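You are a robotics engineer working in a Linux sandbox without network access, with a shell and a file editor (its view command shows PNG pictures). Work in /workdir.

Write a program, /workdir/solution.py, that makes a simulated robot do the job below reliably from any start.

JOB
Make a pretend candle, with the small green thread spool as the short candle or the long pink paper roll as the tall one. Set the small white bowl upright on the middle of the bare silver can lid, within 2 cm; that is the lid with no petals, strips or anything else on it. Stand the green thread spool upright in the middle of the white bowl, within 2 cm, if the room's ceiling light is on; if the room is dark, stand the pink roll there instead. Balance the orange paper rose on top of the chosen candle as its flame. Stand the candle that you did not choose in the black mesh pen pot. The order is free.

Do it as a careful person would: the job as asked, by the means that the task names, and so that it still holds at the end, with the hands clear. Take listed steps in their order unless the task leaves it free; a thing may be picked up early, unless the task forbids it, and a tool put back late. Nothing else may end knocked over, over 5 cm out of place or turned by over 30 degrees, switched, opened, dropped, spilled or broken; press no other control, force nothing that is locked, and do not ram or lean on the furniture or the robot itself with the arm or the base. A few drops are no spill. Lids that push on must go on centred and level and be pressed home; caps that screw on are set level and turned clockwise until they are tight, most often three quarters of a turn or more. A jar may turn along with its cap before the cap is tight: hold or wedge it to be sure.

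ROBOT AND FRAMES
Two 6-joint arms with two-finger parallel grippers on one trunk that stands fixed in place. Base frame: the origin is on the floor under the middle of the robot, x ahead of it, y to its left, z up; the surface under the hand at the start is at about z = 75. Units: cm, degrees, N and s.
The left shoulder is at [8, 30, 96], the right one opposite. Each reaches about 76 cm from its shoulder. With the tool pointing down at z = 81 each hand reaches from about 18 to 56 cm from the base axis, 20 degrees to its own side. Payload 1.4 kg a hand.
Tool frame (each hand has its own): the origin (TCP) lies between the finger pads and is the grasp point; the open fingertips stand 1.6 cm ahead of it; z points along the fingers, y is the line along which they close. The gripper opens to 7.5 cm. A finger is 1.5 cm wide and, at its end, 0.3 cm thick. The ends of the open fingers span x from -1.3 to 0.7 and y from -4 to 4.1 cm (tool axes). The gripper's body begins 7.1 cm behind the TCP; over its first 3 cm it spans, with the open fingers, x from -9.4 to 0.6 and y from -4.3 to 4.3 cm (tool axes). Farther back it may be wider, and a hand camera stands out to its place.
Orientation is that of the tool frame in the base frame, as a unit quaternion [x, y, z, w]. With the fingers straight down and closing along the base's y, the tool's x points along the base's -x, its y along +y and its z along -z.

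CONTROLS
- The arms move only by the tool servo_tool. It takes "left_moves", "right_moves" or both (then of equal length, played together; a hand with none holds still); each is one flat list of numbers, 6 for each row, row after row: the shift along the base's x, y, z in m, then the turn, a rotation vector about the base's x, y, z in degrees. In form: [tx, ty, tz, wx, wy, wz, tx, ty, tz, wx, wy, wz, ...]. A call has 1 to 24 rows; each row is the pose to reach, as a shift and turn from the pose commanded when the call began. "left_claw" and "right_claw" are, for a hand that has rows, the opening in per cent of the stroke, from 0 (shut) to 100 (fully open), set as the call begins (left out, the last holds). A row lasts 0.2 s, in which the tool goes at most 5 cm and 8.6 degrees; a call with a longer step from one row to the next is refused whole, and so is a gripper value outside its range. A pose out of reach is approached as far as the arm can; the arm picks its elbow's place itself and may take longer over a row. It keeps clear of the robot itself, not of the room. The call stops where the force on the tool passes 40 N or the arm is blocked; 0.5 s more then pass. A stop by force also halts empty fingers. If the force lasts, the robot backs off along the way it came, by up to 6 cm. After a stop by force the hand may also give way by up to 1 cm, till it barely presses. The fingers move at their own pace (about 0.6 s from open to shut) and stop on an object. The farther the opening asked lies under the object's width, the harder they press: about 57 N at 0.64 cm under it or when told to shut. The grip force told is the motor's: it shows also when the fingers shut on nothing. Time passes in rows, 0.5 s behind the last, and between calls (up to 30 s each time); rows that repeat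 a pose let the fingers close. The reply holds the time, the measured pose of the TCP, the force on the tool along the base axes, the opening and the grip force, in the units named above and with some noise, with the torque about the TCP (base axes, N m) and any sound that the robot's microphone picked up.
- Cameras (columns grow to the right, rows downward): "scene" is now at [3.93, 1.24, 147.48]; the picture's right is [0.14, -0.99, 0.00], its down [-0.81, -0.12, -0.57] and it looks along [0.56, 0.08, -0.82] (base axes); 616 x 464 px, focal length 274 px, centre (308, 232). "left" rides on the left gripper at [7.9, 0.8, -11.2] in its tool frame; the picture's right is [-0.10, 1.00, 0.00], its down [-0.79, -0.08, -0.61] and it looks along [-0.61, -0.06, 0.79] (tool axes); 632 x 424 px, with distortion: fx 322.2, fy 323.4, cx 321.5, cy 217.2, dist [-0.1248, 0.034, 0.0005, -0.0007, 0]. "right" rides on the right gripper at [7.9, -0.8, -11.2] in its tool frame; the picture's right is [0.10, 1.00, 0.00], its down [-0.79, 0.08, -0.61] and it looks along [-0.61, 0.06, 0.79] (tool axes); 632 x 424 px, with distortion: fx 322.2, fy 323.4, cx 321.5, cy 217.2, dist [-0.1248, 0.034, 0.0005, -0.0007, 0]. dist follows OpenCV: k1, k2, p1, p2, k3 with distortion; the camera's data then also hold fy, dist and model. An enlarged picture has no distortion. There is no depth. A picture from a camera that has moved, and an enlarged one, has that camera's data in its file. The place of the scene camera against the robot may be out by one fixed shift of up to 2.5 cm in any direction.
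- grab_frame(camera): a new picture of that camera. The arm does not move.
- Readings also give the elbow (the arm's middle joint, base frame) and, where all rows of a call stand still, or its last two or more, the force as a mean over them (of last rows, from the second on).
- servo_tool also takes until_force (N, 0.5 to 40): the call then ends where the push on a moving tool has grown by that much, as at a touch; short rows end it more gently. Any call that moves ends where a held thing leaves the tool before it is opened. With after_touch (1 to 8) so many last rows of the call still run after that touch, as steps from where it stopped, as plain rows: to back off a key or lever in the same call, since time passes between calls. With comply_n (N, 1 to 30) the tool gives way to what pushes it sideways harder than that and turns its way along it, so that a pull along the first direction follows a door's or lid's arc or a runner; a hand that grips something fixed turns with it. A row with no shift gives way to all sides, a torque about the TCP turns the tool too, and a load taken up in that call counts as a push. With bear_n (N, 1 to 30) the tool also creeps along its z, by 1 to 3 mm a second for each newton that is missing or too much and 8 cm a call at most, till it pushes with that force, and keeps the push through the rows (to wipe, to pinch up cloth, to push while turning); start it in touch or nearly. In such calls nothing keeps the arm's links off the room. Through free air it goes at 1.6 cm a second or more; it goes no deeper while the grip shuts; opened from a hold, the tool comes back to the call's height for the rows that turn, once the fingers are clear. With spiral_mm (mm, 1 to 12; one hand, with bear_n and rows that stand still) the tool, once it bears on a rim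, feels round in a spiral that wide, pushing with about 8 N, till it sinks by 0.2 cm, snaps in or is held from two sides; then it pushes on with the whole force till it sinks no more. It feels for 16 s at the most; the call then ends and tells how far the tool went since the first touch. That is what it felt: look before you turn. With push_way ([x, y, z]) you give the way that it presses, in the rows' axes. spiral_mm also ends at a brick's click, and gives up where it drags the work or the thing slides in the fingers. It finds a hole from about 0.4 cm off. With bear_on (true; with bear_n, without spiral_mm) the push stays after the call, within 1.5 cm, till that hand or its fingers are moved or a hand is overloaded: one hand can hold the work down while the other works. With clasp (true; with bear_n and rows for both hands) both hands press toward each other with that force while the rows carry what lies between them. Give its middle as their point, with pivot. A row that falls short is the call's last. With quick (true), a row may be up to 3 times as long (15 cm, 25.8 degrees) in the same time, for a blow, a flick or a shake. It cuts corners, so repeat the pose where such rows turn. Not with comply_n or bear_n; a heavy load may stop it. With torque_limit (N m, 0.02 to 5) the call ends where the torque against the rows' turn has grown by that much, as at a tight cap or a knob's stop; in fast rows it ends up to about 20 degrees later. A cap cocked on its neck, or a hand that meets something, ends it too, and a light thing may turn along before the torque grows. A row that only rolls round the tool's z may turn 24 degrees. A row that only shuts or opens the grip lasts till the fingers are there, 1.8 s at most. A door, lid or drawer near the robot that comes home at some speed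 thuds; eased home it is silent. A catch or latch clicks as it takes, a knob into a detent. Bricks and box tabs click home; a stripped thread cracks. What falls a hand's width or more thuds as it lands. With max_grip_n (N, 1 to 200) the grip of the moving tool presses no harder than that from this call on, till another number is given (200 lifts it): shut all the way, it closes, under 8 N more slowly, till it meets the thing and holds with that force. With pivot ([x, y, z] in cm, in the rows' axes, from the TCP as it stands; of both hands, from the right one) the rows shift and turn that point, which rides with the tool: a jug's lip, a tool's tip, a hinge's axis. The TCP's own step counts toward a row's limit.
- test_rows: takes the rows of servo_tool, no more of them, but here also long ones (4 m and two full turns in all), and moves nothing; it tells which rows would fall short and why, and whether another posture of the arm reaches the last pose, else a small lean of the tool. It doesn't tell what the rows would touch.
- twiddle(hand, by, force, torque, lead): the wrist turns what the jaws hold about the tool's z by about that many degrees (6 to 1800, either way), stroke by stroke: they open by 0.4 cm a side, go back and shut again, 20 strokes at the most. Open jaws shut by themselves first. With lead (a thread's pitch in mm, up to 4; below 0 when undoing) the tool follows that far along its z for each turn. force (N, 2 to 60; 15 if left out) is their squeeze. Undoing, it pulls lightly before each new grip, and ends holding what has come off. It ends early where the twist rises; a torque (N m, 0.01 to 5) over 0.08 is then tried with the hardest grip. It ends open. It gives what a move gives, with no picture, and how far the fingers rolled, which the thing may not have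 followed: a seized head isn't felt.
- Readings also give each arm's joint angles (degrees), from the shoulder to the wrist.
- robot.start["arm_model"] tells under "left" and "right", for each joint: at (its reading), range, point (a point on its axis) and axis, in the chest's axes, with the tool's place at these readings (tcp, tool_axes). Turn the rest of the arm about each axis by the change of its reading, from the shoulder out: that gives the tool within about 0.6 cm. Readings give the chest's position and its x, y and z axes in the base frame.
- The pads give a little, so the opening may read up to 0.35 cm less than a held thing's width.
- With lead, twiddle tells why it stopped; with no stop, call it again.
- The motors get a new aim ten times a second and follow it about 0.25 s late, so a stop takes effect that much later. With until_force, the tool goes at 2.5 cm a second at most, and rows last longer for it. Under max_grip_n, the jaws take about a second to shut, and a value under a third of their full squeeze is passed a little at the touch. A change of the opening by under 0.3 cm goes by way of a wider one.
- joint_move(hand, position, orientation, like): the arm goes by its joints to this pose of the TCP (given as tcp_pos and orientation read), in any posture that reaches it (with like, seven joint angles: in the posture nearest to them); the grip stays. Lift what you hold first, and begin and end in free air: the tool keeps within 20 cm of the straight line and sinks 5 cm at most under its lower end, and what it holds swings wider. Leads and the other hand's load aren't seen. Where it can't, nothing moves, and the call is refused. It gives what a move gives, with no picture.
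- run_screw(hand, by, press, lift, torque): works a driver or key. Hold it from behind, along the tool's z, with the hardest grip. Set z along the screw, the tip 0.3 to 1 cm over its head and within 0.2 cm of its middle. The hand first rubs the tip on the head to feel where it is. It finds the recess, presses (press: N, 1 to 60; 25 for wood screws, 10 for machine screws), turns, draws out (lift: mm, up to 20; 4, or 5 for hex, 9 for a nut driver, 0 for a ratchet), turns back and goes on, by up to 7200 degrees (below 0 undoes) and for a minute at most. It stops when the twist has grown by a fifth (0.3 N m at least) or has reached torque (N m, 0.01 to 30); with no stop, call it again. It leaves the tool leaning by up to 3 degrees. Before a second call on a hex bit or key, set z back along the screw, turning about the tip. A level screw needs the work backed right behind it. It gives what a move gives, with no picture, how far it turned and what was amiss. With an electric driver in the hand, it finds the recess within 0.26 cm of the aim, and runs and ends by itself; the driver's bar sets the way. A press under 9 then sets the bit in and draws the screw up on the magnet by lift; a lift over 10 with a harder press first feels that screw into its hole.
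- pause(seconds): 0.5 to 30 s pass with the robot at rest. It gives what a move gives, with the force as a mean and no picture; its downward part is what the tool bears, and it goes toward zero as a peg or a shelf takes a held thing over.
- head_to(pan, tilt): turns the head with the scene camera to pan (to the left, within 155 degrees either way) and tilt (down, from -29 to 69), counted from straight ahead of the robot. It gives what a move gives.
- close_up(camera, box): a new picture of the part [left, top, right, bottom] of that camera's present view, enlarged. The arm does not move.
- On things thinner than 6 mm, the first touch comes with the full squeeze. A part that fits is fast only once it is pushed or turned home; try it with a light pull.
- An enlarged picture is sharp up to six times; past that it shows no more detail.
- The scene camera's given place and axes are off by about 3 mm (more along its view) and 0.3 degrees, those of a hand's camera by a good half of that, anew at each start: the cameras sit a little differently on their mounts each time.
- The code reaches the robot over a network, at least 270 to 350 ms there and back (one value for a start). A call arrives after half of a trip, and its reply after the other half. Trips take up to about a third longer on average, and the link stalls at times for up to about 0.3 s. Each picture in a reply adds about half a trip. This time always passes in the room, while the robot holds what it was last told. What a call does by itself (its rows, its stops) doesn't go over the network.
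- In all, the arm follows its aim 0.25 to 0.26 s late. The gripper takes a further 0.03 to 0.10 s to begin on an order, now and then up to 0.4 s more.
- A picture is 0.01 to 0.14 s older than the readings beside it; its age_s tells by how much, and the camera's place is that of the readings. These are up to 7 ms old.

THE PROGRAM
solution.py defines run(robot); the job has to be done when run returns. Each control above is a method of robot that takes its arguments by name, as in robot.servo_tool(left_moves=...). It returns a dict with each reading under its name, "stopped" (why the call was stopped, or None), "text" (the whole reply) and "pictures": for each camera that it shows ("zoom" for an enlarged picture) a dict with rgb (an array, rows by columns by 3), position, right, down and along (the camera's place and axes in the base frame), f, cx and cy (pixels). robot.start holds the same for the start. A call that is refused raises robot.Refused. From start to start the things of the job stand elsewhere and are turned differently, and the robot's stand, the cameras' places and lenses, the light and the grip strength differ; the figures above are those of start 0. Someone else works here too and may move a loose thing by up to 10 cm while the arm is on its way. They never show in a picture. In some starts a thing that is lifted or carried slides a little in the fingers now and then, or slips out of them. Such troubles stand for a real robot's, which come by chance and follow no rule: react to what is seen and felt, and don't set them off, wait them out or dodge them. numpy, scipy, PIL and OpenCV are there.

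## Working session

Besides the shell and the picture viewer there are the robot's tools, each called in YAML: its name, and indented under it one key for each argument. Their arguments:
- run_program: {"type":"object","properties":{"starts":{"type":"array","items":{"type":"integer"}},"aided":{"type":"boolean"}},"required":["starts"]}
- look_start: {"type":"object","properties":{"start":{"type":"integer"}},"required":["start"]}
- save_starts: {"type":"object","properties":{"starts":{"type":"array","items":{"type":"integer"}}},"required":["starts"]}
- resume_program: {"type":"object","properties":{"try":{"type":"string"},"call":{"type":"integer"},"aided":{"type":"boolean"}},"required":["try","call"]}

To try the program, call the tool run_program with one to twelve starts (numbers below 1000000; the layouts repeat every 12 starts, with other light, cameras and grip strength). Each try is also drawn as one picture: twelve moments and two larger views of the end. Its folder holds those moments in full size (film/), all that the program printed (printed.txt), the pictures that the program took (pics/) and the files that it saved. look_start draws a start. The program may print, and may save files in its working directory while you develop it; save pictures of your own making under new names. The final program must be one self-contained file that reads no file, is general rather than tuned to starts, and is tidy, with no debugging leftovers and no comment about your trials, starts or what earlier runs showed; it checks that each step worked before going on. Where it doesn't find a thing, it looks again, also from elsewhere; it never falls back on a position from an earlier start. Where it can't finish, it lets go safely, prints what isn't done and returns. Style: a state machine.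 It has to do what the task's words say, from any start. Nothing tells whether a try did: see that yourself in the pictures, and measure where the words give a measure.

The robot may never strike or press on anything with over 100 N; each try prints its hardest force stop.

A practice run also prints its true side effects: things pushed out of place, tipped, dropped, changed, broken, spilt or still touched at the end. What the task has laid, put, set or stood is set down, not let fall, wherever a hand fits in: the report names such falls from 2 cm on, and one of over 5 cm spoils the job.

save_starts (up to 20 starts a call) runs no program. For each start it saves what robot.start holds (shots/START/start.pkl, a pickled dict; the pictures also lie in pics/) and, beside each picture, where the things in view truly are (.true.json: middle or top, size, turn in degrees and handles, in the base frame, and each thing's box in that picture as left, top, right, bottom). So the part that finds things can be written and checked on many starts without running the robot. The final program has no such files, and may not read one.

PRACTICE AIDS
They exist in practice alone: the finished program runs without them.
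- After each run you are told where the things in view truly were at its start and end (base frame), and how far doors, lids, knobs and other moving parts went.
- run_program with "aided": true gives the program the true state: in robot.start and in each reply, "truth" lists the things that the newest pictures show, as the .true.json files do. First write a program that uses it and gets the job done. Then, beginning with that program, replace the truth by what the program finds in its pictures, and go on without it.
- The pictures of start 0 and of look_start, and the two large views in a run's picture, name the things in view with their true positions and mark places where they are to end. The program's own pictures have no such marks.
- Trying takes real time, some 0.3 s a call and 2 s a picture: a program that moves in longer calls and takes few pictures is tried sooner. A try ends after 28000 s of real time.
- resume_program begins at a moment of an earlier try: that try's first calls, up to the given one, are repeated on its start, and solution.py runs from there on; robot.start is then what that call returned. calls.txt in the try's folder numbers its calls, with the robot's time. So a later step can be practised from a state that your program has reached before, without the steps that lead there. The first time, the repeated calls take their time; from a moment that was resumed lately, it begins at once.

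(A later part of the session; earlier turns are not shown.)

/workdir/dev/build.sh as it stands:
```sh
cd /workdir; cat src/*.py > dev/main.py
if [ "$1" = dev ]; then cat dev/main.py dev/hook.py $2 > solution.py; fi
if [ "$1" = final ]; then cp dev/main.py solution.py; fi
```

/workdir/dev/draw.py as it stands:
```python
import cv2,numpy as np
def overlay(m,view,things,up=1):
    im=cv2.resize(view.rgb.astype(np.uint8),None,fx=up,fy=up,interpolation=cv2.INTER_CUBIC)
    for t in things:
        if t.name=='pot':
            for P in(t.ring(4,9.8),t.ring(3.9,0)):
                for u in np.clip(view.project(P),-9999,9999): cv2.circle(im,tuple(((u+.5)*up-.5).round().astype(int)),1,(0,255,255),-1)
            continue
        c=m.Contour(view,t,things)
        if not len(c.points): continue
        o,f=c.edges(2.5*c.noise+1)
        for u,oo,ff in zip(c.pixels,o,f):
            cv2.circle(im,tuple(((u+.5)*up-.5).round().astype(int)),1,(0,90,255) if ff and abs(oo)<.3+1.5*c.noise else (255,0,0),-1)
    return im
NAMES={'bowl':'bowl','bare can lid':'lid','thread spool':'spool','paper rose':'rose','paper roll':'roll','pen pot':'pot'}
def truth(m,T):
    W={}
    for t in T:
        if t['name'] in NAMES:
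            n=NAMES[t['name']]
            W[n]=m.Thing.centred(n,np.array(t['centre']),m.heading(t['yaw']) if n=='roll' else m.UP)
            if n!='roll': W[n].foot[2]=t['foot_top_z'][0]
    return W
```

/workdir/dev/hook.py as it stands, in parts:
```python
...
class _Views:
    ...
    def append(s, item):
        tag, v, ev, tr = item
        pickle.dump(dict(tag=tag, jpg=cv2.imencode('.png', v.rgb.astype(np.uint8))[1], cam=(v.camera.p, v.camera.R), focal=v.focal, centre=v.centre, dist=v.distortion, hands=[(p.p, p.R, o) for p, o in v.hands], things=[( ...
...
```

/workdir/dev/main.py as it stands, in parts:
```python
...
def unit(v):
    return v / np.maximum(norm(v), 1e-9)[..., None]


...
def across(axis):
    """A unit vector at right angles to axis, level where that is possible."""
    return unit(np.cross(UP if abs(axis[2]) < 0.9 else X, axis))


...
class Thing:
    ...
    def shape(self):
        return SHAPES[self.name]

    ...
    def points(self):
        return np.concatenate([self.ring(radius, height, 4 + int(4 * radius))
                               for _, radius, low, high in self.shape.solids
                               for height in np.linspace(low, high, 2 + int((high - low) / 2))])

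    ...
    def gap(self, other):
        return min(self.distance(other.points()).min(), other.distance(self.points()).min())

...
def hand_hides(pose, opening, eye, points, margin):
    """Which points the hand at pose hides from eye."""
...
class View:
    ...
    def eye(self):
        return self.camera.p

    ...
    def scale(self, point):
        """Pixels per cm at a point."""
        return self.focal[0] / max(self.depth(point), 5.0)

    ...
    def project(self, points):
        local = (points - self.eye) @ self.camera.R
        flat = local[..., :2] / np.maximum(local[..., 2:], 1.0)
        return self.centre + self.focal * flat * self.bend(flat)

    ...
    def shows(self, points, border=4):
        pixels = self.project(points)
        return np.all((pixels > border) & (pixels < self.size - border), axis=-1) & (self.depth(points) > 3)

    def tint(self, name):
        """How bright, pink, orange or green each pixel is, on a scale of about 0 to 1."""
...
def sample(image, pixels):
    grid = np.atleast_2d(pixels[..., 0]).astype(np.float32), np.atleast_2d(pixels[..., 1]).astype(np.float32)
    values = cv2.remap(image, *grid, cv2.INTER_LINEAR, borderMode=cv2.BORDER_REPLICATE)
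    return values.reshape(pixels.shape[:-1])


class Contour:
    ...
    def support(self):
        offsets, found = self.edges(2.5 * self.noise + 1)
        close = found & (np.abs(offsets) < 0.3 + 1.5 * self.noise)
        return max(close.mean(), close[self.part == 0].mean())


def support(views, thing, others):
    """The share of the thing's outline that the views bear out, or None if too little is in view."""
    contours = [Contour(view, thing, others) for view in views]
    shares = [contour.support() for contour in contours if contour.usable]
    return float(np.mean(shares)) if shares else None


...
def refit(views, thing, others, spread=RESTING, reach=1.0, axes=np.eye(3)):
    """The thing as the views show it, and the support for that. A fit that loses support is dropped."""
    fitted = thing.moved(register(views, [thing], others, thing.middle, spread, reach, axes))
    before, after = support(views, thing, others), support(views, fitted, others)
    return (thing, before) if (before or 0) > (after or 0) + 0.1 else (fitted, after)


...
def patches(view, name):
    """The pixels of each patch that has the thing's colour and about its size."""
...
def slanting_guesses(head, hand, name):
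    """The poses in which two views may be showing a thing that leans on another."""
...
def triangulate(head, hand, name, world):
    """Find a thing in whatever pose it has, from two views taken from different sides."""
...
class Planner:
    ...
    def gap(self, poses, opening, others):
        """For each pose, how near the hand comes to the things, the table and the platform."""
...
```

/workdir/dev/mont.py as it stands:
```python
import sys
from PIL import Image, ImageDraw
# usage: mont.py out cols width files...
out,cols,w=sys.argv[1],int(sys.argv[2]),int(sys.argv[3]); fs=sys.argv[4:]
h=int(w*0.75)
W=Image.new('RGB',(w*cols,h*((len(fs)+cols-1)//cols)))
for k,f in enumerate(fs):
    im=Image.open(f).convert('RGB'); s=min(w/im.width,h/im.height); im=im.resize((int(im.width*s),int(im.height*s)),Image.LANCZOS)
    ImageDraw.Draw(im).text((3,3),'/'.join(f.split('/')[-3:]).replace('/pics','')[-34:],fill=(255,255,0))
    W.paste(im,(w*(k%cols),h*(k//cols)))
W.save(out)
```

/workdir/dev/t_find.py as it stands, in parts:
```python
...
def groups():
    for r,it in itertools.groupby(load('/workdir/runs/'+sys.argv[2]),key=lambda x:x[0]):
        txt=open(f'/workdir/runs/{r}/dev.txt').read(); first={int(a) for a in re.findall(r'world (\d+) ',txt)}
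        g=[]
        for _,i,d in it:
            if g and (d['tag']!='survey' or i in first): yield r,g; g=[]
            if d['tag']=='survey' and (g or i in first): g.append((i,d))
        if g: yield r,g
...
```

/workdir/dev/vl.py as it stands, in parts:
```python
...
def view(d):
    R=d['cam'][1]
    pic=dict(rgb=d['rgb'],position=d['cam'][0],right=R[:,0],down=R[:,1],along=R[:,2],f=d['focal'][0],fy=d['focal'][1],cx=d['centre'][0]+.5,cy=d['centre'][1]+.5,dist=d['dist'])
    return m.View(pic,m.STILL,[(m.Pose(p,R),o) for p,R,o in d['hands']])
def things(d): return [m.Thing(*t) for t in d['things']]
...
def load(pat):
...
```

```bash
cd /workdir && ls dev && cat dev/hook.py && cat dev/t_replay.py && cat dev/show.py && grep -v '^    #' runs/023_start82014/dev.txt | tail -60
```

```text
__pycache__
build.sh
cal.py
dark.py
draw.py
fault.py
fault2.py
final_v1.py
holds.py
hook.py
lib.py
main.py
main_old.py
mont.py
pnp.py
show.py
slip.py
sum.py
t1.py
t10.py
t11.py
t12.py
t13.py
t14.py
t15.py
t2.py
t3.py
t4.py
t5.py
t6.py
t7.py
t8.py
t9.py
t_dark.py
t_false.py
t_find.py
t_lid.py
t_look.py
t_look2.py
t_lying.py
t_replay.py
t_side.py
vl.py


# ================= dev hook
import sys, pickle, traceback, time as _time
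sys.path.insert(0, '/workdir/dev')
import draw as _draw
_m = sys.modules.get(__name__) or type(sys)('m')
_m = type(sys)('m'); _m.__dict__.update(globals())
np.set_printoptions(suppress=True, linewidth=200, precision=2)
_log = open('dev.txt', 'w', buffering=1); _servo = []; _job = []; _truth = {}
class _Views:
    def __init__(s): s.n = 0; s.f = open('views.pkl', 'wb')
    def __len__(s): return s.n
    def append(s, item):
        tag, v, ev, tr = item
        pickle.dump(dict(tag=tag, jpg=cv2.imencode('.png', v.rgb.astype(np.uint8))[1], cam=(v.camera.p, v.camera.R), focal=v.focal, centre=v.centre, dist=v.distortion, hands=[(p.p, p.R, o) for p, o in v.hands], things=[(t.name, t.foot, t.axis) for t in ev], truth=tr), s.f); s.f.flush(); s.n += 1
    def extend(s, items):
        for i in items: s.append(i)
_views = _Views(); _pending = []
def _say(*a): print(*a, file=_log)
class _Spy:
    def __init__(s, r): s._r = r; s.start = r.start; s.Refused = r.Refused; s.n = 0; s.clock = 0
    def __getattr__(s, k):
        f = getattr(s._r, k)
        def g(**kw):
            s.n += 1
            r = f(**kw)
            s.clock = r.get('clock', s.clock)
            for t in r.get('truth') or []:
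                if t['name'] in _draw.NAMES: _truth[_draw.NAMES[t['name']]] = t
            if k == 'servo_tool':
                h = 'left' if 'left_moves' in kw else 'right'; rows = np.reshape(kw[h + '_moves'], (-1, 6))
                _servo.append((h, rows, {k: v for k, v in r.items() if k not in ('pictures', 'truth', 'text')}))
                _say(f'    #{s.n} {h[0]} {len(rows)}', rows[-1, :3] * 100, rows[-1, 3:].round(0), '->', np.array(r[h + '_tcp_pos']), 'F', np.array(r[h + '_ft_force']).round(0), 'w', r[h + '_gripper_width'], r['stopped'] or '', ('SOUND ' + r['text'].split('sound')[1][:80].replace('\n', ' ')) if 'sound' in r['text'] else '')
            return r
        return g
def _err(t):
    if t.name not in _truth: return ''
    T = _truth[t.name]; return f"{t.name}{t.middle - T['centre']}t{t.tilt:.0f}/{T['tilt']}"
def _wrap(name):
    f = getattr(Job, name)
    def g(self, *a, **k):
        if not _job: _job.append(self)
        if name.upper() in State.__members__: _say(f'{name.upper()} #{self.robot.n} t={self.robot.clock}')
        t0 = _time.process_time()
        try: r = f(self, *a, **k)
        except Trouble as e:
            _say('  TROUBLE', name, e); raise
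        if name == 'look':
            arm = a[0]; ev = self.everything()
            _say('  look', len(_views), 'err', arm.error.p, turn_vector(arm.error.R).round(1), {t.name: round(s, 2) for t in ev if t.name != 'pot' for s in [support([r], t, ev)] if s is not None})
            _views.append(('look', r, ev, dict(_truth)))
        if name == 'check_load': _say('  load', self.arm.hold.middle, self.arm.hold.axis, _err(self.arm.held), support([a[0]], self.arm.held, self.everything()))
        if name in ('confirm', 'check_pot'):
            n = a[1] if name == 'confirm' else 'pot'
            _say('  confirm', r, _err(self.world[n]), _err(self.arm.held) if n == 'pot' else '')
            if n == 'pot': _views.append(('pot', self._zoom, self.everything(), dict(_truth)))
        if name == 'zoom_on': self._zoom = r
        if name == 'update':
            if r: _say('  lost', r)
            for v in a[0]:
                if not hasattr(v, 'kept') and v.eye[2] > 135: v.kept = 1; _pending.append(v)
        if name in ('survey', 'search', 'retry', 'approach'):
            if name != 'approach': _say('  world', len(_views), 'missing', self.missing(), ' '.join(_err(t) or f'{t.name}{t.foot}t{t.tilt:.0f}' for t in self.world.values()))
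            _views.extend(('survey', v, self.everything(), dict(_truth)) for v in _pending); _pending.clear()
        if name == 'decide' and r is State.APPROACH: _say('  plan', self.plan.thing.name, self.plan.holder, self.arm.side, self.plan.goal.middle, self.plan.goal.axis, 'pick', self.plan.pick.p, self.plan.pick.R[:, 2])
        return r
    setattr(Job, name, g)
for _n in 'survey inspect search decide approach grasp carry aim set_down release recover retry let_go look confirm check_pot check_load update zoom_on'.split(): _wrap(_n)
_tri = triangulate
def triangulate(head, hand, name, world):
    r = _tri(head, hand, name, world); ev = [*world.values(), *([r] if r else [])]
    _say('  triangulate', len(_views), r and (_err(r), r.middle, r.axis), _truth.get(name)); _views.extend(('tri', v, ev, dict(_truth)) for v in (head, hand)); return r
_lower = Arm.lower
def _low(self, goal, *a):
    r = _lower(self, goal, *a); _say('  touch', r, self.pose.p - goal.p); return r
Arm.lower = _low
_run = run
def run(robot):
    try: _run(_Spy(robot))
    except Exception: traceback.print_exc(file=_log); print(traceback.format_exc()[-700:])
    finally:
        import resource; _say('MAXRSS MB', resource.getrusage(resource.RUSAGE_SELF).ru_maxrss // 1024, 'cpu', round(_time.process_time()))
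        pickle.dump(_truth, open('truth.pkl', 'wb')); pickle.dump(({k: v for k, v in robot.start.items() if k != 'pictures'}, _servo), open('servo.pkl', 'wb'))
import json,sys,numpy as np,cv2
import main as m, draw
np.set_printoptions(suppress=True,precision=2,linewidth=200)
D='/workdir/runs/022_start60117/pics/'
def pic(n):
    d=json.load(open(D+n+'.json')); d['rgb']=cv2.imread(D+n+'.png')[...,::-1]; return d
def hand(d,side):
    s=1 if side=='left' else -1
    Rc=np.array([[-.1*s,1,0],[-.79,-.08*s,-.61],[-.61,-.06*s,.79]]).T
    R=np.array([d['right'],d['down'],d['along']]).T@np.linalg.inv(Rc); R=m.Rotation.from_matrix(R).as_matrix()
    return m.Pose(np.array(d['position'])-R@[7.9,.8*s,-11.2],R)
import glob,os
Z=sorted(os.path.basename(f)[:-4] for f in glob.glob(D+'*_zoom.png'))
V=[m.View(pic(n),m.STILL) for n in Z[:2]]; W={}
for n in('bowl','roll'): W[n]=m.find(V,n,W)
H=m.STILL.shifted(-m.height_error(V,list(W.values()))*m.UP); print('head',H.p)
V=[m.View(pic(n),H) for n in Z[:2]]; W={}
for n in('pot','bowl','lid','rose','spool','roll'): W[n]=m.find(V,n,W)
def survey(names):
    V=[m.View(pic(n),H) for n in names]
    for n in('pot','bowl','lid','rose','spool','roll'):
        t=m.find(V,n,W)
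        if t: W[n]=t
        elif n=='rose': W.pop(n,None)
    print({n:(t.foot,round(t.tilt)) for n,t in W.items() if n in('bowl','spool','rose')})
survey(['107_zoom','108_zoom','109_zoom'])
ims=[]
for names,z,h in((['149_zoom','150_zoom'],'153_zoom','159_right'),(['191_zoom','192_zoom'],'195_zoom','200_left')):
    W.pop('rose',None); survey(names); W.pop('rose',None)
    d=pic(h); P=hand(d,h.split('_')[1]); v=m.View(d,m.STILL,[(P,7.5)])
    mo,b=m.landmark_motion(v,[t for t in W.values() if t.shape.outlines],list(W.values()),P.p,(1.5,1.5,.6,2,2,2),5)
    print('borne',[t.name for t in b],mo.apply(P.p[None])-P.p,m.turn_vector(mo.R))
    v=m.View(d,mo.inverse(),[(mo.inverse()@P,7.5)]); head=m.View(pic(z),H); o=list(W.values())
    for g in m.guesses(head,'rose',W):
        t,s=m.settle([head,v],g,o); print(' level',t.middle,t.axis,s,m.support([head],t,o),m.support([v],t,o))
    for g in m.slanting_guesses(head,v,'rose'):
        t,s=m.refit([head,v],g,o,m.LOOSE,1.0); print(' slant',t.middle,t.axis,round(t.tilt),round(s,2),round(t.bottom,1))
    t=m.triangulate(head,v,'rose',W); print('->',t and (t.middle,t.axis))
    ims+=[cv2.resize(draw.overlay(m,x,o+[t]*bool(t)),(632,474)) for x in(head,v)]
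cv2.imwrite('/tmp/m.png',np.vstack([np.hstack(ims[:2]),np.hstack(ims[2:])])[...,::-1])
# show.py RUN i j k ... -> /tmp/m.png
from vl import *
import draw,subprocess
want=[int(a) for a in sys.argv[2:]]; fs={}
for r,i,d in load('/workdir/runs/'+sys.argv[1]):
    if i in want:
        fs[i]=f'/tmp/v{i:02d}.jpg'; cv2.imwrite(fs[i],draw.overlay(m,view(d),things(d))[...,::-1])
subprocess.run(['python3','/workdir/dev/mont.py','/tmp/m.png',str(min(len(fs),2 if len(fs)<5 else 3)),'632' if len(fs)<5 else '500',*[fs[i] for i in want if i in fs]])
  look 16 err [-1.04 -1.31 -0.76] [-2.4  2.  -2.7] {'bowl': 1.0, 'spool': 1.0}
  load [0.71 0.03 0.34] [-0.47 -0.02 -0.88] spool[-1.01 -0.58 -0.01]t0/2 1.0
  confirm True bowl[-0.94 -0.39 -0.  ]t0/0 
  look 17 err [-1.03 -1.31 -0.71] [-1.5  1.8 -2.7] {'lid': 0.79, 'bowl': 1.0, 'spool': 1.0}
  load [0.68 0.02 0.33] [-0.48 -0.02 -0.88] spool[-0.88 -0.54 -0.03]t1/1 1.0
  confirm True bowl[-0.93 -0.39 -0.  ]t0/0 
SET_DOWN #71 t=117.0
  touch True [0.22 0.18 0.02]
RELEASE #78 t=125.3
  look 18 err [-1.02 -1.36 -0.76] [-2.3  2.2 -2.8] {'lid': 0.74, 'bowl': 1.0, 'spool': 0.94}
  confirm True spool[-0.89 -0.55 -0.  ]t0/0 
SURVEY #82 t=130.6
  world 19 missing [] pot[-1.2  -0.35  0.  ]t0/0 lid[-0.82 -0.23 -0.  ]t0/0 rose[-1.02 -0.4   0.  ]t0/0 roll[-0.92 -0.42  0.  ]t90/0 bowl[-0.92 -0.43 -0.  ]t0/0 spool[-0.84 -0.45 -0.  ]t0/0
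INSPECT #91 t=145.1
DECIDE #91 t=145.1
  plan rose spool left [43.56 10.95 81.35] [0. 0. 1.] pick [ 34.78 -21.3   77.08] [-0.22 -0.6  -0.77]
APPROACH #91 t=145.1
  look 22 err [-0.24 -0.45 -0.33] [ 0.9 -0.6 -1. ] {'rose': 0.0}
  confirm False rose[ 7.28 -5.5   0.  ]t0/0 
  TROUBLE approach the rose is not where it was
RECOVER #97 t=168.5
SURVEY #99 t=172.8
  world 23 missing [] pot[-1.2  -0.35  0.  ]t0/0 lid[-0.87 -0.34 -0.  ]t0/0 rose[-1.14 -0.41  0.  ]t0/0 roll[-0.92 -0.42  0.  ]t90/0 bowl[-0.93 -0.42 -0.  ]t0/0 spool[-0.84 -0.45 -0.  ]t0/0
INSPECT #107 t=185.2
  look 27 err [-0.2  -0.95 -0.33] [-0.6 -0.1 -0.3] {'roll': 1.0}
  triangulate 28 ('rose[-0.95 -0.48  0.  ]t0/0', array([ 26.55, -16.28,  76.2 ]), array([0., 0., 1.])) {'name': 'paper rose', 'centre': [27.5, -15.8, 76.2], 'size': [5.2, 5.2, 2.4], 'yaw': 117.0, 'tilt': 0, 'foot_top_z': [75.0, 77.4]}
DECIDE #117 t=217.8
  plan rose spool left [43.56 10.95 81.35] [0. 0. 1.] pick [ 26.55 -16.28  77.14] [ 0.06 -0.34 -0.94]
APPROACH #117 t=217.8
  look 30 err [-0.12 -0.8  -0.51] [ 0.1 -0.2 -1.1] {'roll': 1.0, 'rose': 0.94}
  confirm True rose[-0.94 -0.5   0.  ]t0/0 
  look 31 err [-0.18 -0.8  -0.5 ] [ 0.2 -0.4 -1.1] {'roll': 1.0, 'rose': 0.96}
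  confirm True rose[-0.93 -0.51  0.  ]t0/0 
GRASP #125 t=234.1
  look 33 err [-0.43 -0.88 -0.48] [ 0.2 -0.4 -1. ] {'roll': 1.0, 'rose': 1.0}
  load [0.07 0.04 0.56] [-0.35 -0.01 -0.94] rose[-0.75 -0.37  0.06]t0/0 0.9782608695652174
CARRY #131 t=241.9
  FAULT slip at [43.34  9.09 84.13] goal [43.56 10.95 80.15]
  TROUBLE carry injected drop
RECOVER #134 t=249.7
SURVEY #136 t=256.6
  lost ['rose']
  world 34 missing ['rose'] pot[-1.2  -0.35  0.  ]t0/0 lid[-0.88 -0.34 -0.  ]t0/0 roll[-0.92 -0.42  0.  ]t90/0 bowl[-0.93 -0.42 -0.  ]t0/0 spool[-0.84 -0.44 -0.  ]t0/0
INSPECT #141 t=263.5
  look 36 err [-0.28 -0.58  0.25] [ 2.2 -0.2  0. ] {'lid': 0.68, 'roll': 0.61, 'bowl': 0.81, 'spool': 0.91}
  triangulate 37 None {'name': 'paper rose', 'centre': [44.0, 8.6, 80.3], 'size': [5.2, 5.2, 2.4], 'yaw': 153.0, 'tilt': 44, 'foot_top_z': [77.0, 83.6]}
SEARCH #148 t=284.2
  lost ['rose']
  lost ['rose']
  look 39 err [-0.12 -0.7   0.13] [ 1.9  0.3 -0.9] {'lid': 1.0, 'roll': 0.73, 'bowl': 0.85, 'spool': 0.78}
  lost ['rose']
  look 40 err [ 0.09 -0.72 -0.3 ] [ 1.5 -0.3 -1.1] {'roll': 1.0, 'bowl': 0.95, 'spool': 0.58}
  lost ['rose']
  look 41 err [-1.37 -0.67 -0.29] [-0.6  2.4 -3.6] {'lid': 1.0, 'roll': 1.0, 'bowl': 0.82, 'spool': 0.03}
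  lost ['rose']
  look 42 err [-1.28 -1.09 -0.26] [-1.5  1.3 -4. ] {'lid': 1.0, 'bowl': 1.0, 'spool': 0.14}
  lost ['rose']
  world 43 missing ['rose'] pot[-1.2  -0.35  0.  ]t0/0 lid[-0.88 -0.34 -0.  ]t0/0 roll[-0.92 -0.42  0.  ]t90/0 bowl[-0.93 -0.42 -0.  ]t0/0 spool[-0.84 -0.44 -0.  ]t0/0
DECIDE #172 t=331.0
MAXRSS MB 195 cpu 50
```

```bash
cd /workdir && cat dev/vl.py dev/slip.py && sh dev/build.sh && cd dev && python3 show.py 023_start82014 36 37 38 39
```

```text
import sys,pickle,glob; sys.path.insert(0,'/workdir/dev')
import main as m, numpy as np, cv2
np.set_printoptions(suppress=True,linewidth=200,precision=2)
def view(d):
    R=d['cam'][1]
    pic=dict(rgb=d['rgb'],position=d['cam'][0],right=R[:,0],down=R[:,1],along=R[:,2],f=d['focal'][0],fy=d['focal'][1],cx=d['centre'][0]+.5,cy=d['centre'][1]+.5,dist=d['dist'])
    return m.View(pic,m.STILL,[(m.Pose(p,R),o) for p,R,o in d['hands']])
def things(d): return [m.Thing(*t) for t in d['things']]
def true(d):
    W={}
    for n,t in d['truth'].items():
        c=np.array(t['centre']); flat=n=='roll' and t['tilt']==0
        if flat and abs(c[2]-76.1)<.12: W[n]=m.Thing.centred(n,c,m.heading(t['yaw']))
        elif n!='roll' and t['tilt']==0 and t['foot_top_z'][0] in (75.0,75.1,75.2): W[n]=m.Thing(n,np.r_[c[:2],75+(0.17 if t['foot_top_z'][0]>75 else 0)],m.UP)
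    return W
def shift(v,mo):
    v.camera=mo@v.camera; v.hands=[(mo@p,o) for p,o in v.hands]
def load(pat):
    for f in sorted(glob.glob(pat+'/views.pkl')):
        with open(f,'rb') as h:
            i=0
            while True:
                try: d=pickle.load(h)
                except Exception: break
                for e in (d if isinstance(d,list) else [d]):
                    if 'jpg' in e: e['rgb']=cv2.imdecode(e['jpg'],1)
                    yield f.split('/')[-2],i,e; i+=1

# ---- practice faults: a slip at a random moment of a carry; the thing depends on the start number
import os
_start = int(os.getcwd().rsplit('start', 1)[1]); _rng = np.random.default_rng(_start)
_who = ['rose', 'rose', 'rose', 'rose', 'rose', 'rose', 'spool', 'spool', 'bowl', 'roll'][_start // 1000 % 10]
_left = [_rng.uniform(3, 11) if _who != 'roll' else _rng.uniform(3, 20)]
print('SLIP', _who, round(_left[0], 1))
_sv = Arm.servo
def _s(self, shifts, rotations, **o):
    if _left and self.hold and self.hold.name == _who and not o:
        a, b = np.atleast_2d(shifts), np.atleast_2d(rotations); job = _job[0]
        near = _who == 'rose' and _start // 1000 % 10 < 4
        if near:
            d = apart(self.held.foot + a - 0, job.plan.goal.foot); n = np.flatnonzero(d < (_left[0] - 2) * 0.8)
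            n = n[0] + 1 if len(n) else 99
        else:
            n = int(_left[0] / 0.2) + 1; _left[0] -= 0.2 * len(a) + 0.5; n = max(n, 1)
        if n <= len(a):
            _left.clear(); _sv(self, a[:n], b[:n]); _say('  FAULT slip at', self.held.foot, 'goal', job.plan.goal.foot)
            self.set_fingers(self.opening + 2); raise Trouble('injected drop')
    _sv(self, shifts, rotations, **o)
Arm.servo = _s
_init = Job.__init__
def _i(self, robot):
    _init(self, robot)
    if _who != 'roll': self.holders = {k: v for k, v in self.holders.items() if k != 'roll'}
Job.__init__ = _i
```

View /tmp/m.png

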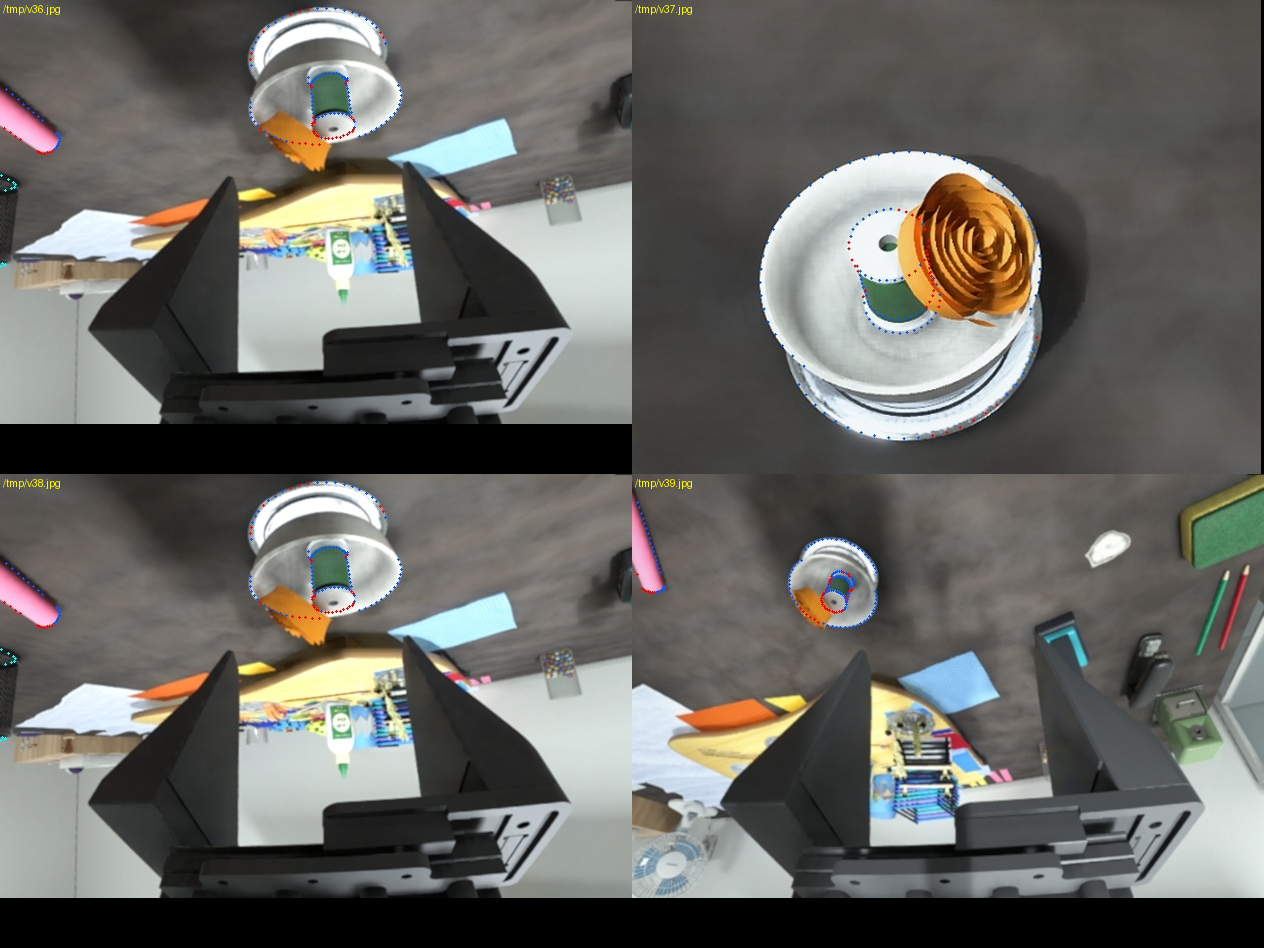

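```bash
cd /workdir/dev && cat > t_tri.py <<'E'
from vl import *
import sys
pat=sys.argv[1]; verbose=len(sys.argv)>2
prev=None
for r,i,d in load('/workdir/runs/'+pat):
    if d['tag']!='tri': prev=None; continue
    if prev is None: prev=d; continue
    head,hand=view(prev),view(d); prev=None
    W={t.name:t for t in things(d)}
    # which thing? the one named in dev.txt
    line=[l for l in open(f'/workdir/runs/{r}/dev.txt') if l.startswith(f'  triangulate {i-1} ')][0]
    name='rose' if "paper rose" in line else 'spool' if 'spool' in line else 'roll' if 'roll' in line else 'bowl'
    W.pop(name,None); o=list(W.values()); T=d['truth'].get(name)
    if verbose:
        print('patches',[len(p) for p in m.patches(head,name)],[len(p) for p in m.patches(hand,name)])
        for g in m.slanting_guesses(head,hand,name):
            t,s=m.refit([head,hand],g,o,m.LOOSE,1.0); print('  slant',t.middle,t.axis,round(t.tilt),round(s,2),round(t.bottom,1),{x.name:round(t.gap(x),1) for x in o if t.gap(x)<2})
    t=m.triangulate(head,hand,name,W)
    off=None
    if T and 'bowl' in W and 'bowl' in d['truth']: off=W['bowl'].middle-d['truth']['bowl']['centre']
    print(r,i,name,'true tilt',T and T['tilt'],'->',t and (round(t.tilt), t.middle-T['centre']-(off if off is not None else 0) if T else None, round(m.support([head,hand],t,o),2)))
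E
python3 t_tri.py 023_start82014 v
```

```text
patches [13075] [3235, 2101, 688]
  slant [ 26.6  -16.07  76.28] [ 0.04 -0.66  0.75] 41 0.94 73.8 {}
  slant [ 26.56 -16.22  76.37] [ 0.12 -0.1   0.99] 9 0.99 74.8 {}
  slant [ 26.56 -16.26  76.35] [ 0.15 -0.04  0.99] 9 1.0 74.8 {}
  slant [ 26.55 -16.29  76.31] [0.15 0.05 0.99] 9 1.0 74.7 {}
  slant [ 26.53 -16.4   76.06] [0.03 0.22 0.97] 13 0.9 74.4 {}
  slant [ 26.59 -16.25  76.33] [-0.28  0.13  0.95] 18 0.9 74.4 {}
  slant [ 26.51 -16.14  76.4 ] [-0.2   0.02  0.98] 12 0.95 74.7 {}
  slant [ 26.53 -16.14  76.41] [-0.05 -0.08  1.  ] 6 0.96 75.0 {}
  slant [ 26.62 -16.07  76.25] [ 0.02 -0.72  0.7 ] 46 0.94 73.7 {}
  slant [ 26.32 -16.    76.17] [ 0.43 -0.58  0.69] 46 0.8 73.6 {}
  slant [ 26.45 -16.28  76.49] [0.59 0.11 0.8 ] 37 0.78 74.1 {}
  slant [ 26.39 -16.47  76.51] [0.48 0.65 0.59] 54 0.76 73.9 {}
  slant [ 26.55 -16.4   76.47] [-0.01  0.78  0.63] 51 0.78 73.9 {}
  slant [ 26.64 -16.38  76.59] [-0.56  0.54  0.62] 51 0.85 74.0 {}
  slant [ 26.75 -16.22  76.43] [-0.68  0.07  0.73] 43 0.87 73.9 {}
  slant [ 26.81 -16.09  76.14] [-0.59 -0.59  0.56] 56 0.77 73.5 {}
023_start82014 29 rose true tilt 0 -> (0, array([-0.02, -0.06,  0.  ]), 0.99)
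patches [14449] [1109, 105]
023_start82014 38 rose true tilt 44 -> None
```

```bash
cd /workdir && grep -v '^    #' runs/023_start81009/dev.txt | sed -n '/FAULT/,$p' | cut -c1-220; ls runs/023_start81009; cat runs/023_start81009/printed.txt
```

```text
  FAULT slip at [41.61  1.21 84.06] goal [36.    2.94 80.15]
  TROUBLE carry injected drop
RECOVER #111 t=183.6
SURVEY #113 t=190.4
  world 26 missing [] pot[-0.6   1.35  0.  ]t0/0 lid[-0.2   1.48 -0.  ]t0/0 roll[-0.32  1.37  0.  ]t90/0 bowl[-0.24  1.35 -0.  ]t0/0 spool[-0.24  1.45 -0.  ]t0/0 rose[-0.58  1.33  0.1 ]t0/168
INSPECT #120 t=200.6
  look 28 err [-0.06  0.78 -0.56] [-2.5  1.2 -0.2] {'lid': 1.0, 'bowl': 1.0, 'spool': 0.9}
  triangulate 29 ('rose[-0.54  1.3   0.1 ]t0/168', array([45.56,  0.3 , 76.2 ]), array([-0., -0.,  1.])) {'name': 'paper rose', 'centre': [46.1, -1.0, 76.1], 'size': [5.2, 5.2, 2.4], 'yaw': 90.0, 'tilt': 168, 'foot_top_z
DECIDE #132 t=230.5
  plan rose spool left [36.06  2.95 81.35] [0. 0. 1.] pick [45.56  0.3  77.14] [ 0.3  -0.17 -0.94]
APPROACH #132 t=230.5
  look 31 err [ 0.03  2.07 -0.68] [-0.1  1.4 -3.2] {'roll': 1.0, 'bowl': 1.0, 'rose': 0.93}
  confirm True rose[-0.61  1.59  0.1 ]t0/168 
  look 32 err [ 0.07  2.15 -0.72] [ 0.   2.4 -3.2] {'roll': 1.0, 'bowl': 1.0, 'rose': 0.98}
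  confirm True rose[-0.75  1.65  0.1 ]t0/168 
GRASP #141 t=248.5
  look 34 err [ 0.03  2.2  -0.82] [ 0.2  2.5 -3.1] {'roll': 1.0, 'bowl': 1.0, 'rose': 0.93}
  load [ 0.02 -0.14  0.46] [-0.34  0.01 -0.94] rose[-0.77  1.84  0.09]t0/169 1.0
CARRY #146 t=255.3
AIM #148 t=260.4
  look 35 err [ 0.13  2.17 -0.42] [ 0.7  1.5 -3. ] {'roll': 1.0, 'bowl': 0.97, 'spool': 0.87, 'rose': 1.0}
  load [-0.01 -0.12  0.41] [-0.34  0.01 -0.94] rose[-0.59  2.14  0.51]t1/168 0.9743589743589743
  confirm True spool[-0.25  1.43 -0.  ]t0/0 
  look 36 err [ 0.04  2.16 -0.32] [ 0.5  1.  -3.1] {'lid': 1.0, 'roll': 1.0, 'bowl': 1.0, 'spool': 0.9, 'rose': 0.97}
  load [ 0.02 -0.1   0.39] [-0.33  0.01 -0.94] rose[-0.63  2.08  0.55]t0/170 0.975609756097561
  confirm True spool[-0.26  1.43 -0.  ]t0/0 
SET_DOWN #152 t=264.5
  touch True [ 0.17 -0.16  0.46]
RELEASE #158 t=272.3
  look 37 err [-0.01  2.21 -0.4 ] [ 0.4  1.7 -2.9] {'roll': 1.0, 'bowl': 0.79, 'spool': 1.0, 'rose': 0.8}
  confirm True rose[-0.4   1.88  0.05]t0/168 
SURVEY #162 t=277.6
  world 38 missing [] pot[-0.6   1.35  0.  ]t0/0 lid[-0.18  1.5  -0.  ]t0/0 roll[-0.32  1.38  0.  ]t90/0 bowl[-0.25  1.44 -0.  ]t0/0 spool[-0.36  1.53 -0.  ]t0/0 rose[-0.63  1.33  0.05]t0/168
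INSPECT #170 t=289.2
DECIDE #170 t=289.2
MAXRSS MB 186 cpu 50
calls.txt
dev.txt
film
film.png
pics
printed.txt
servo.pkl
solution.py
truth.pkl
views.pkl
SLIP rose 9.9
The room is lit, so the spool is the candle.
Moving the bowl to the lid with the left hand.
Moving the spool to the bowl with the right hand.
Moving the rose to the spool with the right hand.
Trouble while in CARRY: injected drop
Taking a closer look at the rose.
Moving the rose to the spool with the left hand.
The candle is made and the spare one stands in the pen pot.
```

```bash
cd /workdir/dev && python3 - <<'E'
from vl import *
ims=[]
for r,i,d in load('/workdir/runs/023_start81009'):
    if i in (20,21,22,26,27,29,30,32,33,34):
        v=view(d); T=[t for t in things(d) if t.name=='rose']
        if not T or not v.shows(T[0].middle): continue
        c=v.project(T[0].middle); s=int(4*v.scale(T[0].middle))
        im=cv2.getRectSubPix(d['rgb'],(2*s,2*s),tuple(map(float,c))); im=cv2.resize(im,(300,300),interpolation=cv2.INTER_CUBIC)
        cv2.putText(im,f"{i} {d['tag']}",(3,15),0,.5,(255,255,0)); ims.append(im)
while len(ims)%4: ims.append(ims[0]*0)
cv2.imwrite('/tmp/m.png',np.vstack([np.hstack(ims[k:k+4]) for k in range(0,len(ims),4)])[...,::-1])
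E
```

```text
(no output)
```

View /tmp/m.png

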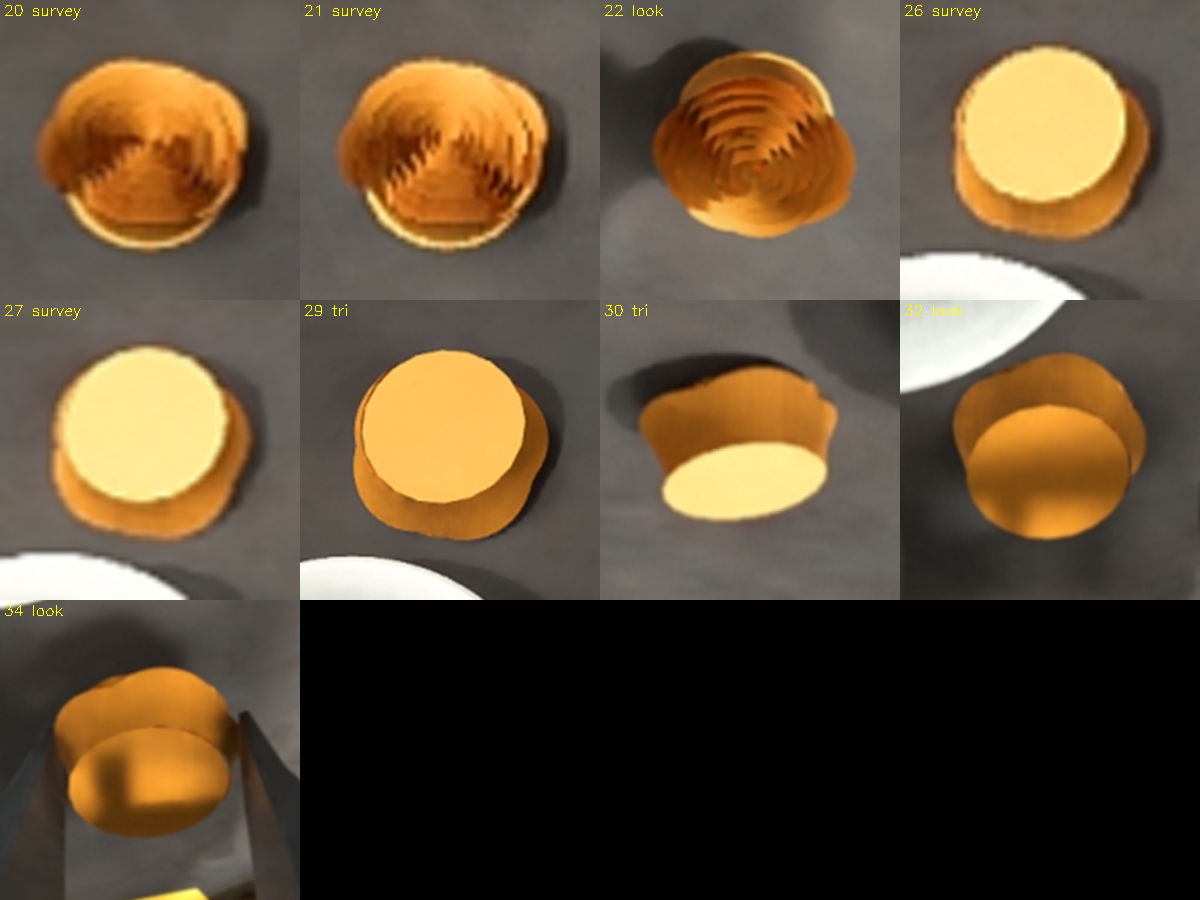

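```bash
cd /workdir/dev && ls ../runs/*/views.pkl | wc -l && cat > t_tex.py <<'E'
from vl import *
import pickle
def rough(v,t):
    end=t.foot+t.axis*t.shape.height*(t.axis@(v.eye-t.middle)>0)
    a=m.across(t.axis); span=np.arange(-1.1,1.11,0.1)
    pts=end+span[:,None,None]*a+span[:,None]*np.cross(t.axis,a)
    f=np.log(m.sample(v.tint('bright'),v.project(pts))+0.05)
    return float(np.mean(np.abs(cv2.GaussianBlur(f,(0,0),0.7)-cv2.GaussianBlur(f,(0,0),2)))), pts
out=[]
for r,i,d in load('/workdir/runs/0*'):
    T=[t for t in things(d) if t.name=='rose']
    if not T: continue
    v=view(d); t=T[0]
    if not v.shows(t.points()).all(): continue
    s=m.support([v],t,things(d))
    if not s or s<.6: continue
    x,pts=rough(v,t)
    if any(m.hand_hides(p,o,v.eye,pts.reshape(-1,3)[::20],0.2).any() for p,o in v.hands): continue
    out.append((r,i,d['tag'],v.eye[2]>135,round(v.scale(t.middle),1),abs(t.axis@m.unit(v.eye-t.middle)),d['truth'].get('rose',{}).get('tilt'),round(t.tilt),x))
pickle.dump(out,open('/tmp/tex.pkl','wb'))
E
time python3 t_tex.py; python3 - <<'E'
import pickle,numpy as np
o=pickle.load(open('/tmp/tex.pkl','rb'))
for head in (True,False):
  for lo,hi in ((0,12),(12,16),(16,100)):
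    up=sorted([x for x in o if x[3]==head and lo<=x[4]<hi and (x[6] or 0)<100],key=lambda x:x[-1]); dn=[x for x in o if x[3]==head and lo<=x[4]<hi and (x[6] or 0)>=100]
    if up: print('head',head,lo,hi,len(up),np.percentile([x[-1] for x in up],(0,1,5,50,95)).round(4),'down',[round(x[-1],4) for x in dn]); print('   ',[(x[0],x[1],round(x[5],2),x[6],round(x[-1],4)) for x in up[:4]])
E
```

```text
68
head True 0 12 1211 [0.0043 0.0274 0.0307 0.0399 0.0491] down [0.0006, 0.0006, 0.0007, 0.0007]
    [('015_start12012', 43, np.float64(0.07), 87, 0.0043), ('015_start12012', 42, np.float64(0.07), 87, 0.0044), ('015_start16008', 64, np.float64(0.28), 79, 0.0097), ('023_start73003', 34, np.float64(0.33), 81, 0.0109)]
head True 12 16 68 [0.0347 0.0351 0.0397 0.0493 0.0627] down [0.0025]
    [('020_start42', 33, np.float64(0.89), 0, 0.0347), ('019_start42', 14, np.float64(0.89), 0, 0.0352), ('019_start42', 34, np.float64(0.89), 0, 0.0355), ('015_start13007', 39, np.float64(0.88), 0, 0.0389)]
head True 16 100 228 [0.0023 0.0053 0.0465 0.0681 0.0811] down [0.0022, 0.0006, 0.0007]
    [('023_start73003', 37, np.float64(0.52), 81, 0.0023), ('023_start73003', 29, np.float64(0.36), 81, 0.0049), ('015_start12012', 45, np.float64(0.07), 87, 0.0053), ('015_start12012', 31, np.float64(0.07), 87, 0.0054)]
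head False 0 12 200 [0.0088 0.0092 0.0098 0.017  0.0295] down []
    [('023_start70000', 2, np.float64(0.47), 0, 0.0088), ('023_start80008', 2, np.float64(0.48), 0, 0.009), ('019_start45', 8, np.float64(0.51), 0, 0.0092), ('015_start17009', 45, np.float64(0.24), 0, 0.0095)]
head False 12 16 127 [0.009  0.0093 0.0115 0.0206 0.0491] down [0.0012]
    [('023_start73003', 38, np.float64(0.21), 81, 0.009), ('017_start23001', 15, np.float64(0.39), 0, 0.0092), ('023_start80008', 3, np.float64(0.39), 0, 0.0097), ('019_start45', 7, np.float64(0.43), 0, 0.0108)]
head False 16 100 464 [0.0017 0.0081 0.0233 0.047  0.0804] down [0.0206, 0.0431, 0.005, 0.0153, 0.0409, 0.0223, 0.012, 0.0033]
    [('023_start72002', 42, np.float64(0.15), 72, 0.0017), ('023_start73003', 40, np.float64(0.68), 81, 0.0038), ('023_start72002', 44, np.float64(0.17), 35, 0.0042), ('023_start72002', 43, np.float64(0.16), 37, 0.0069)]
real	2m8.591s
user	1m24.215s
sys	0m41.483s
```

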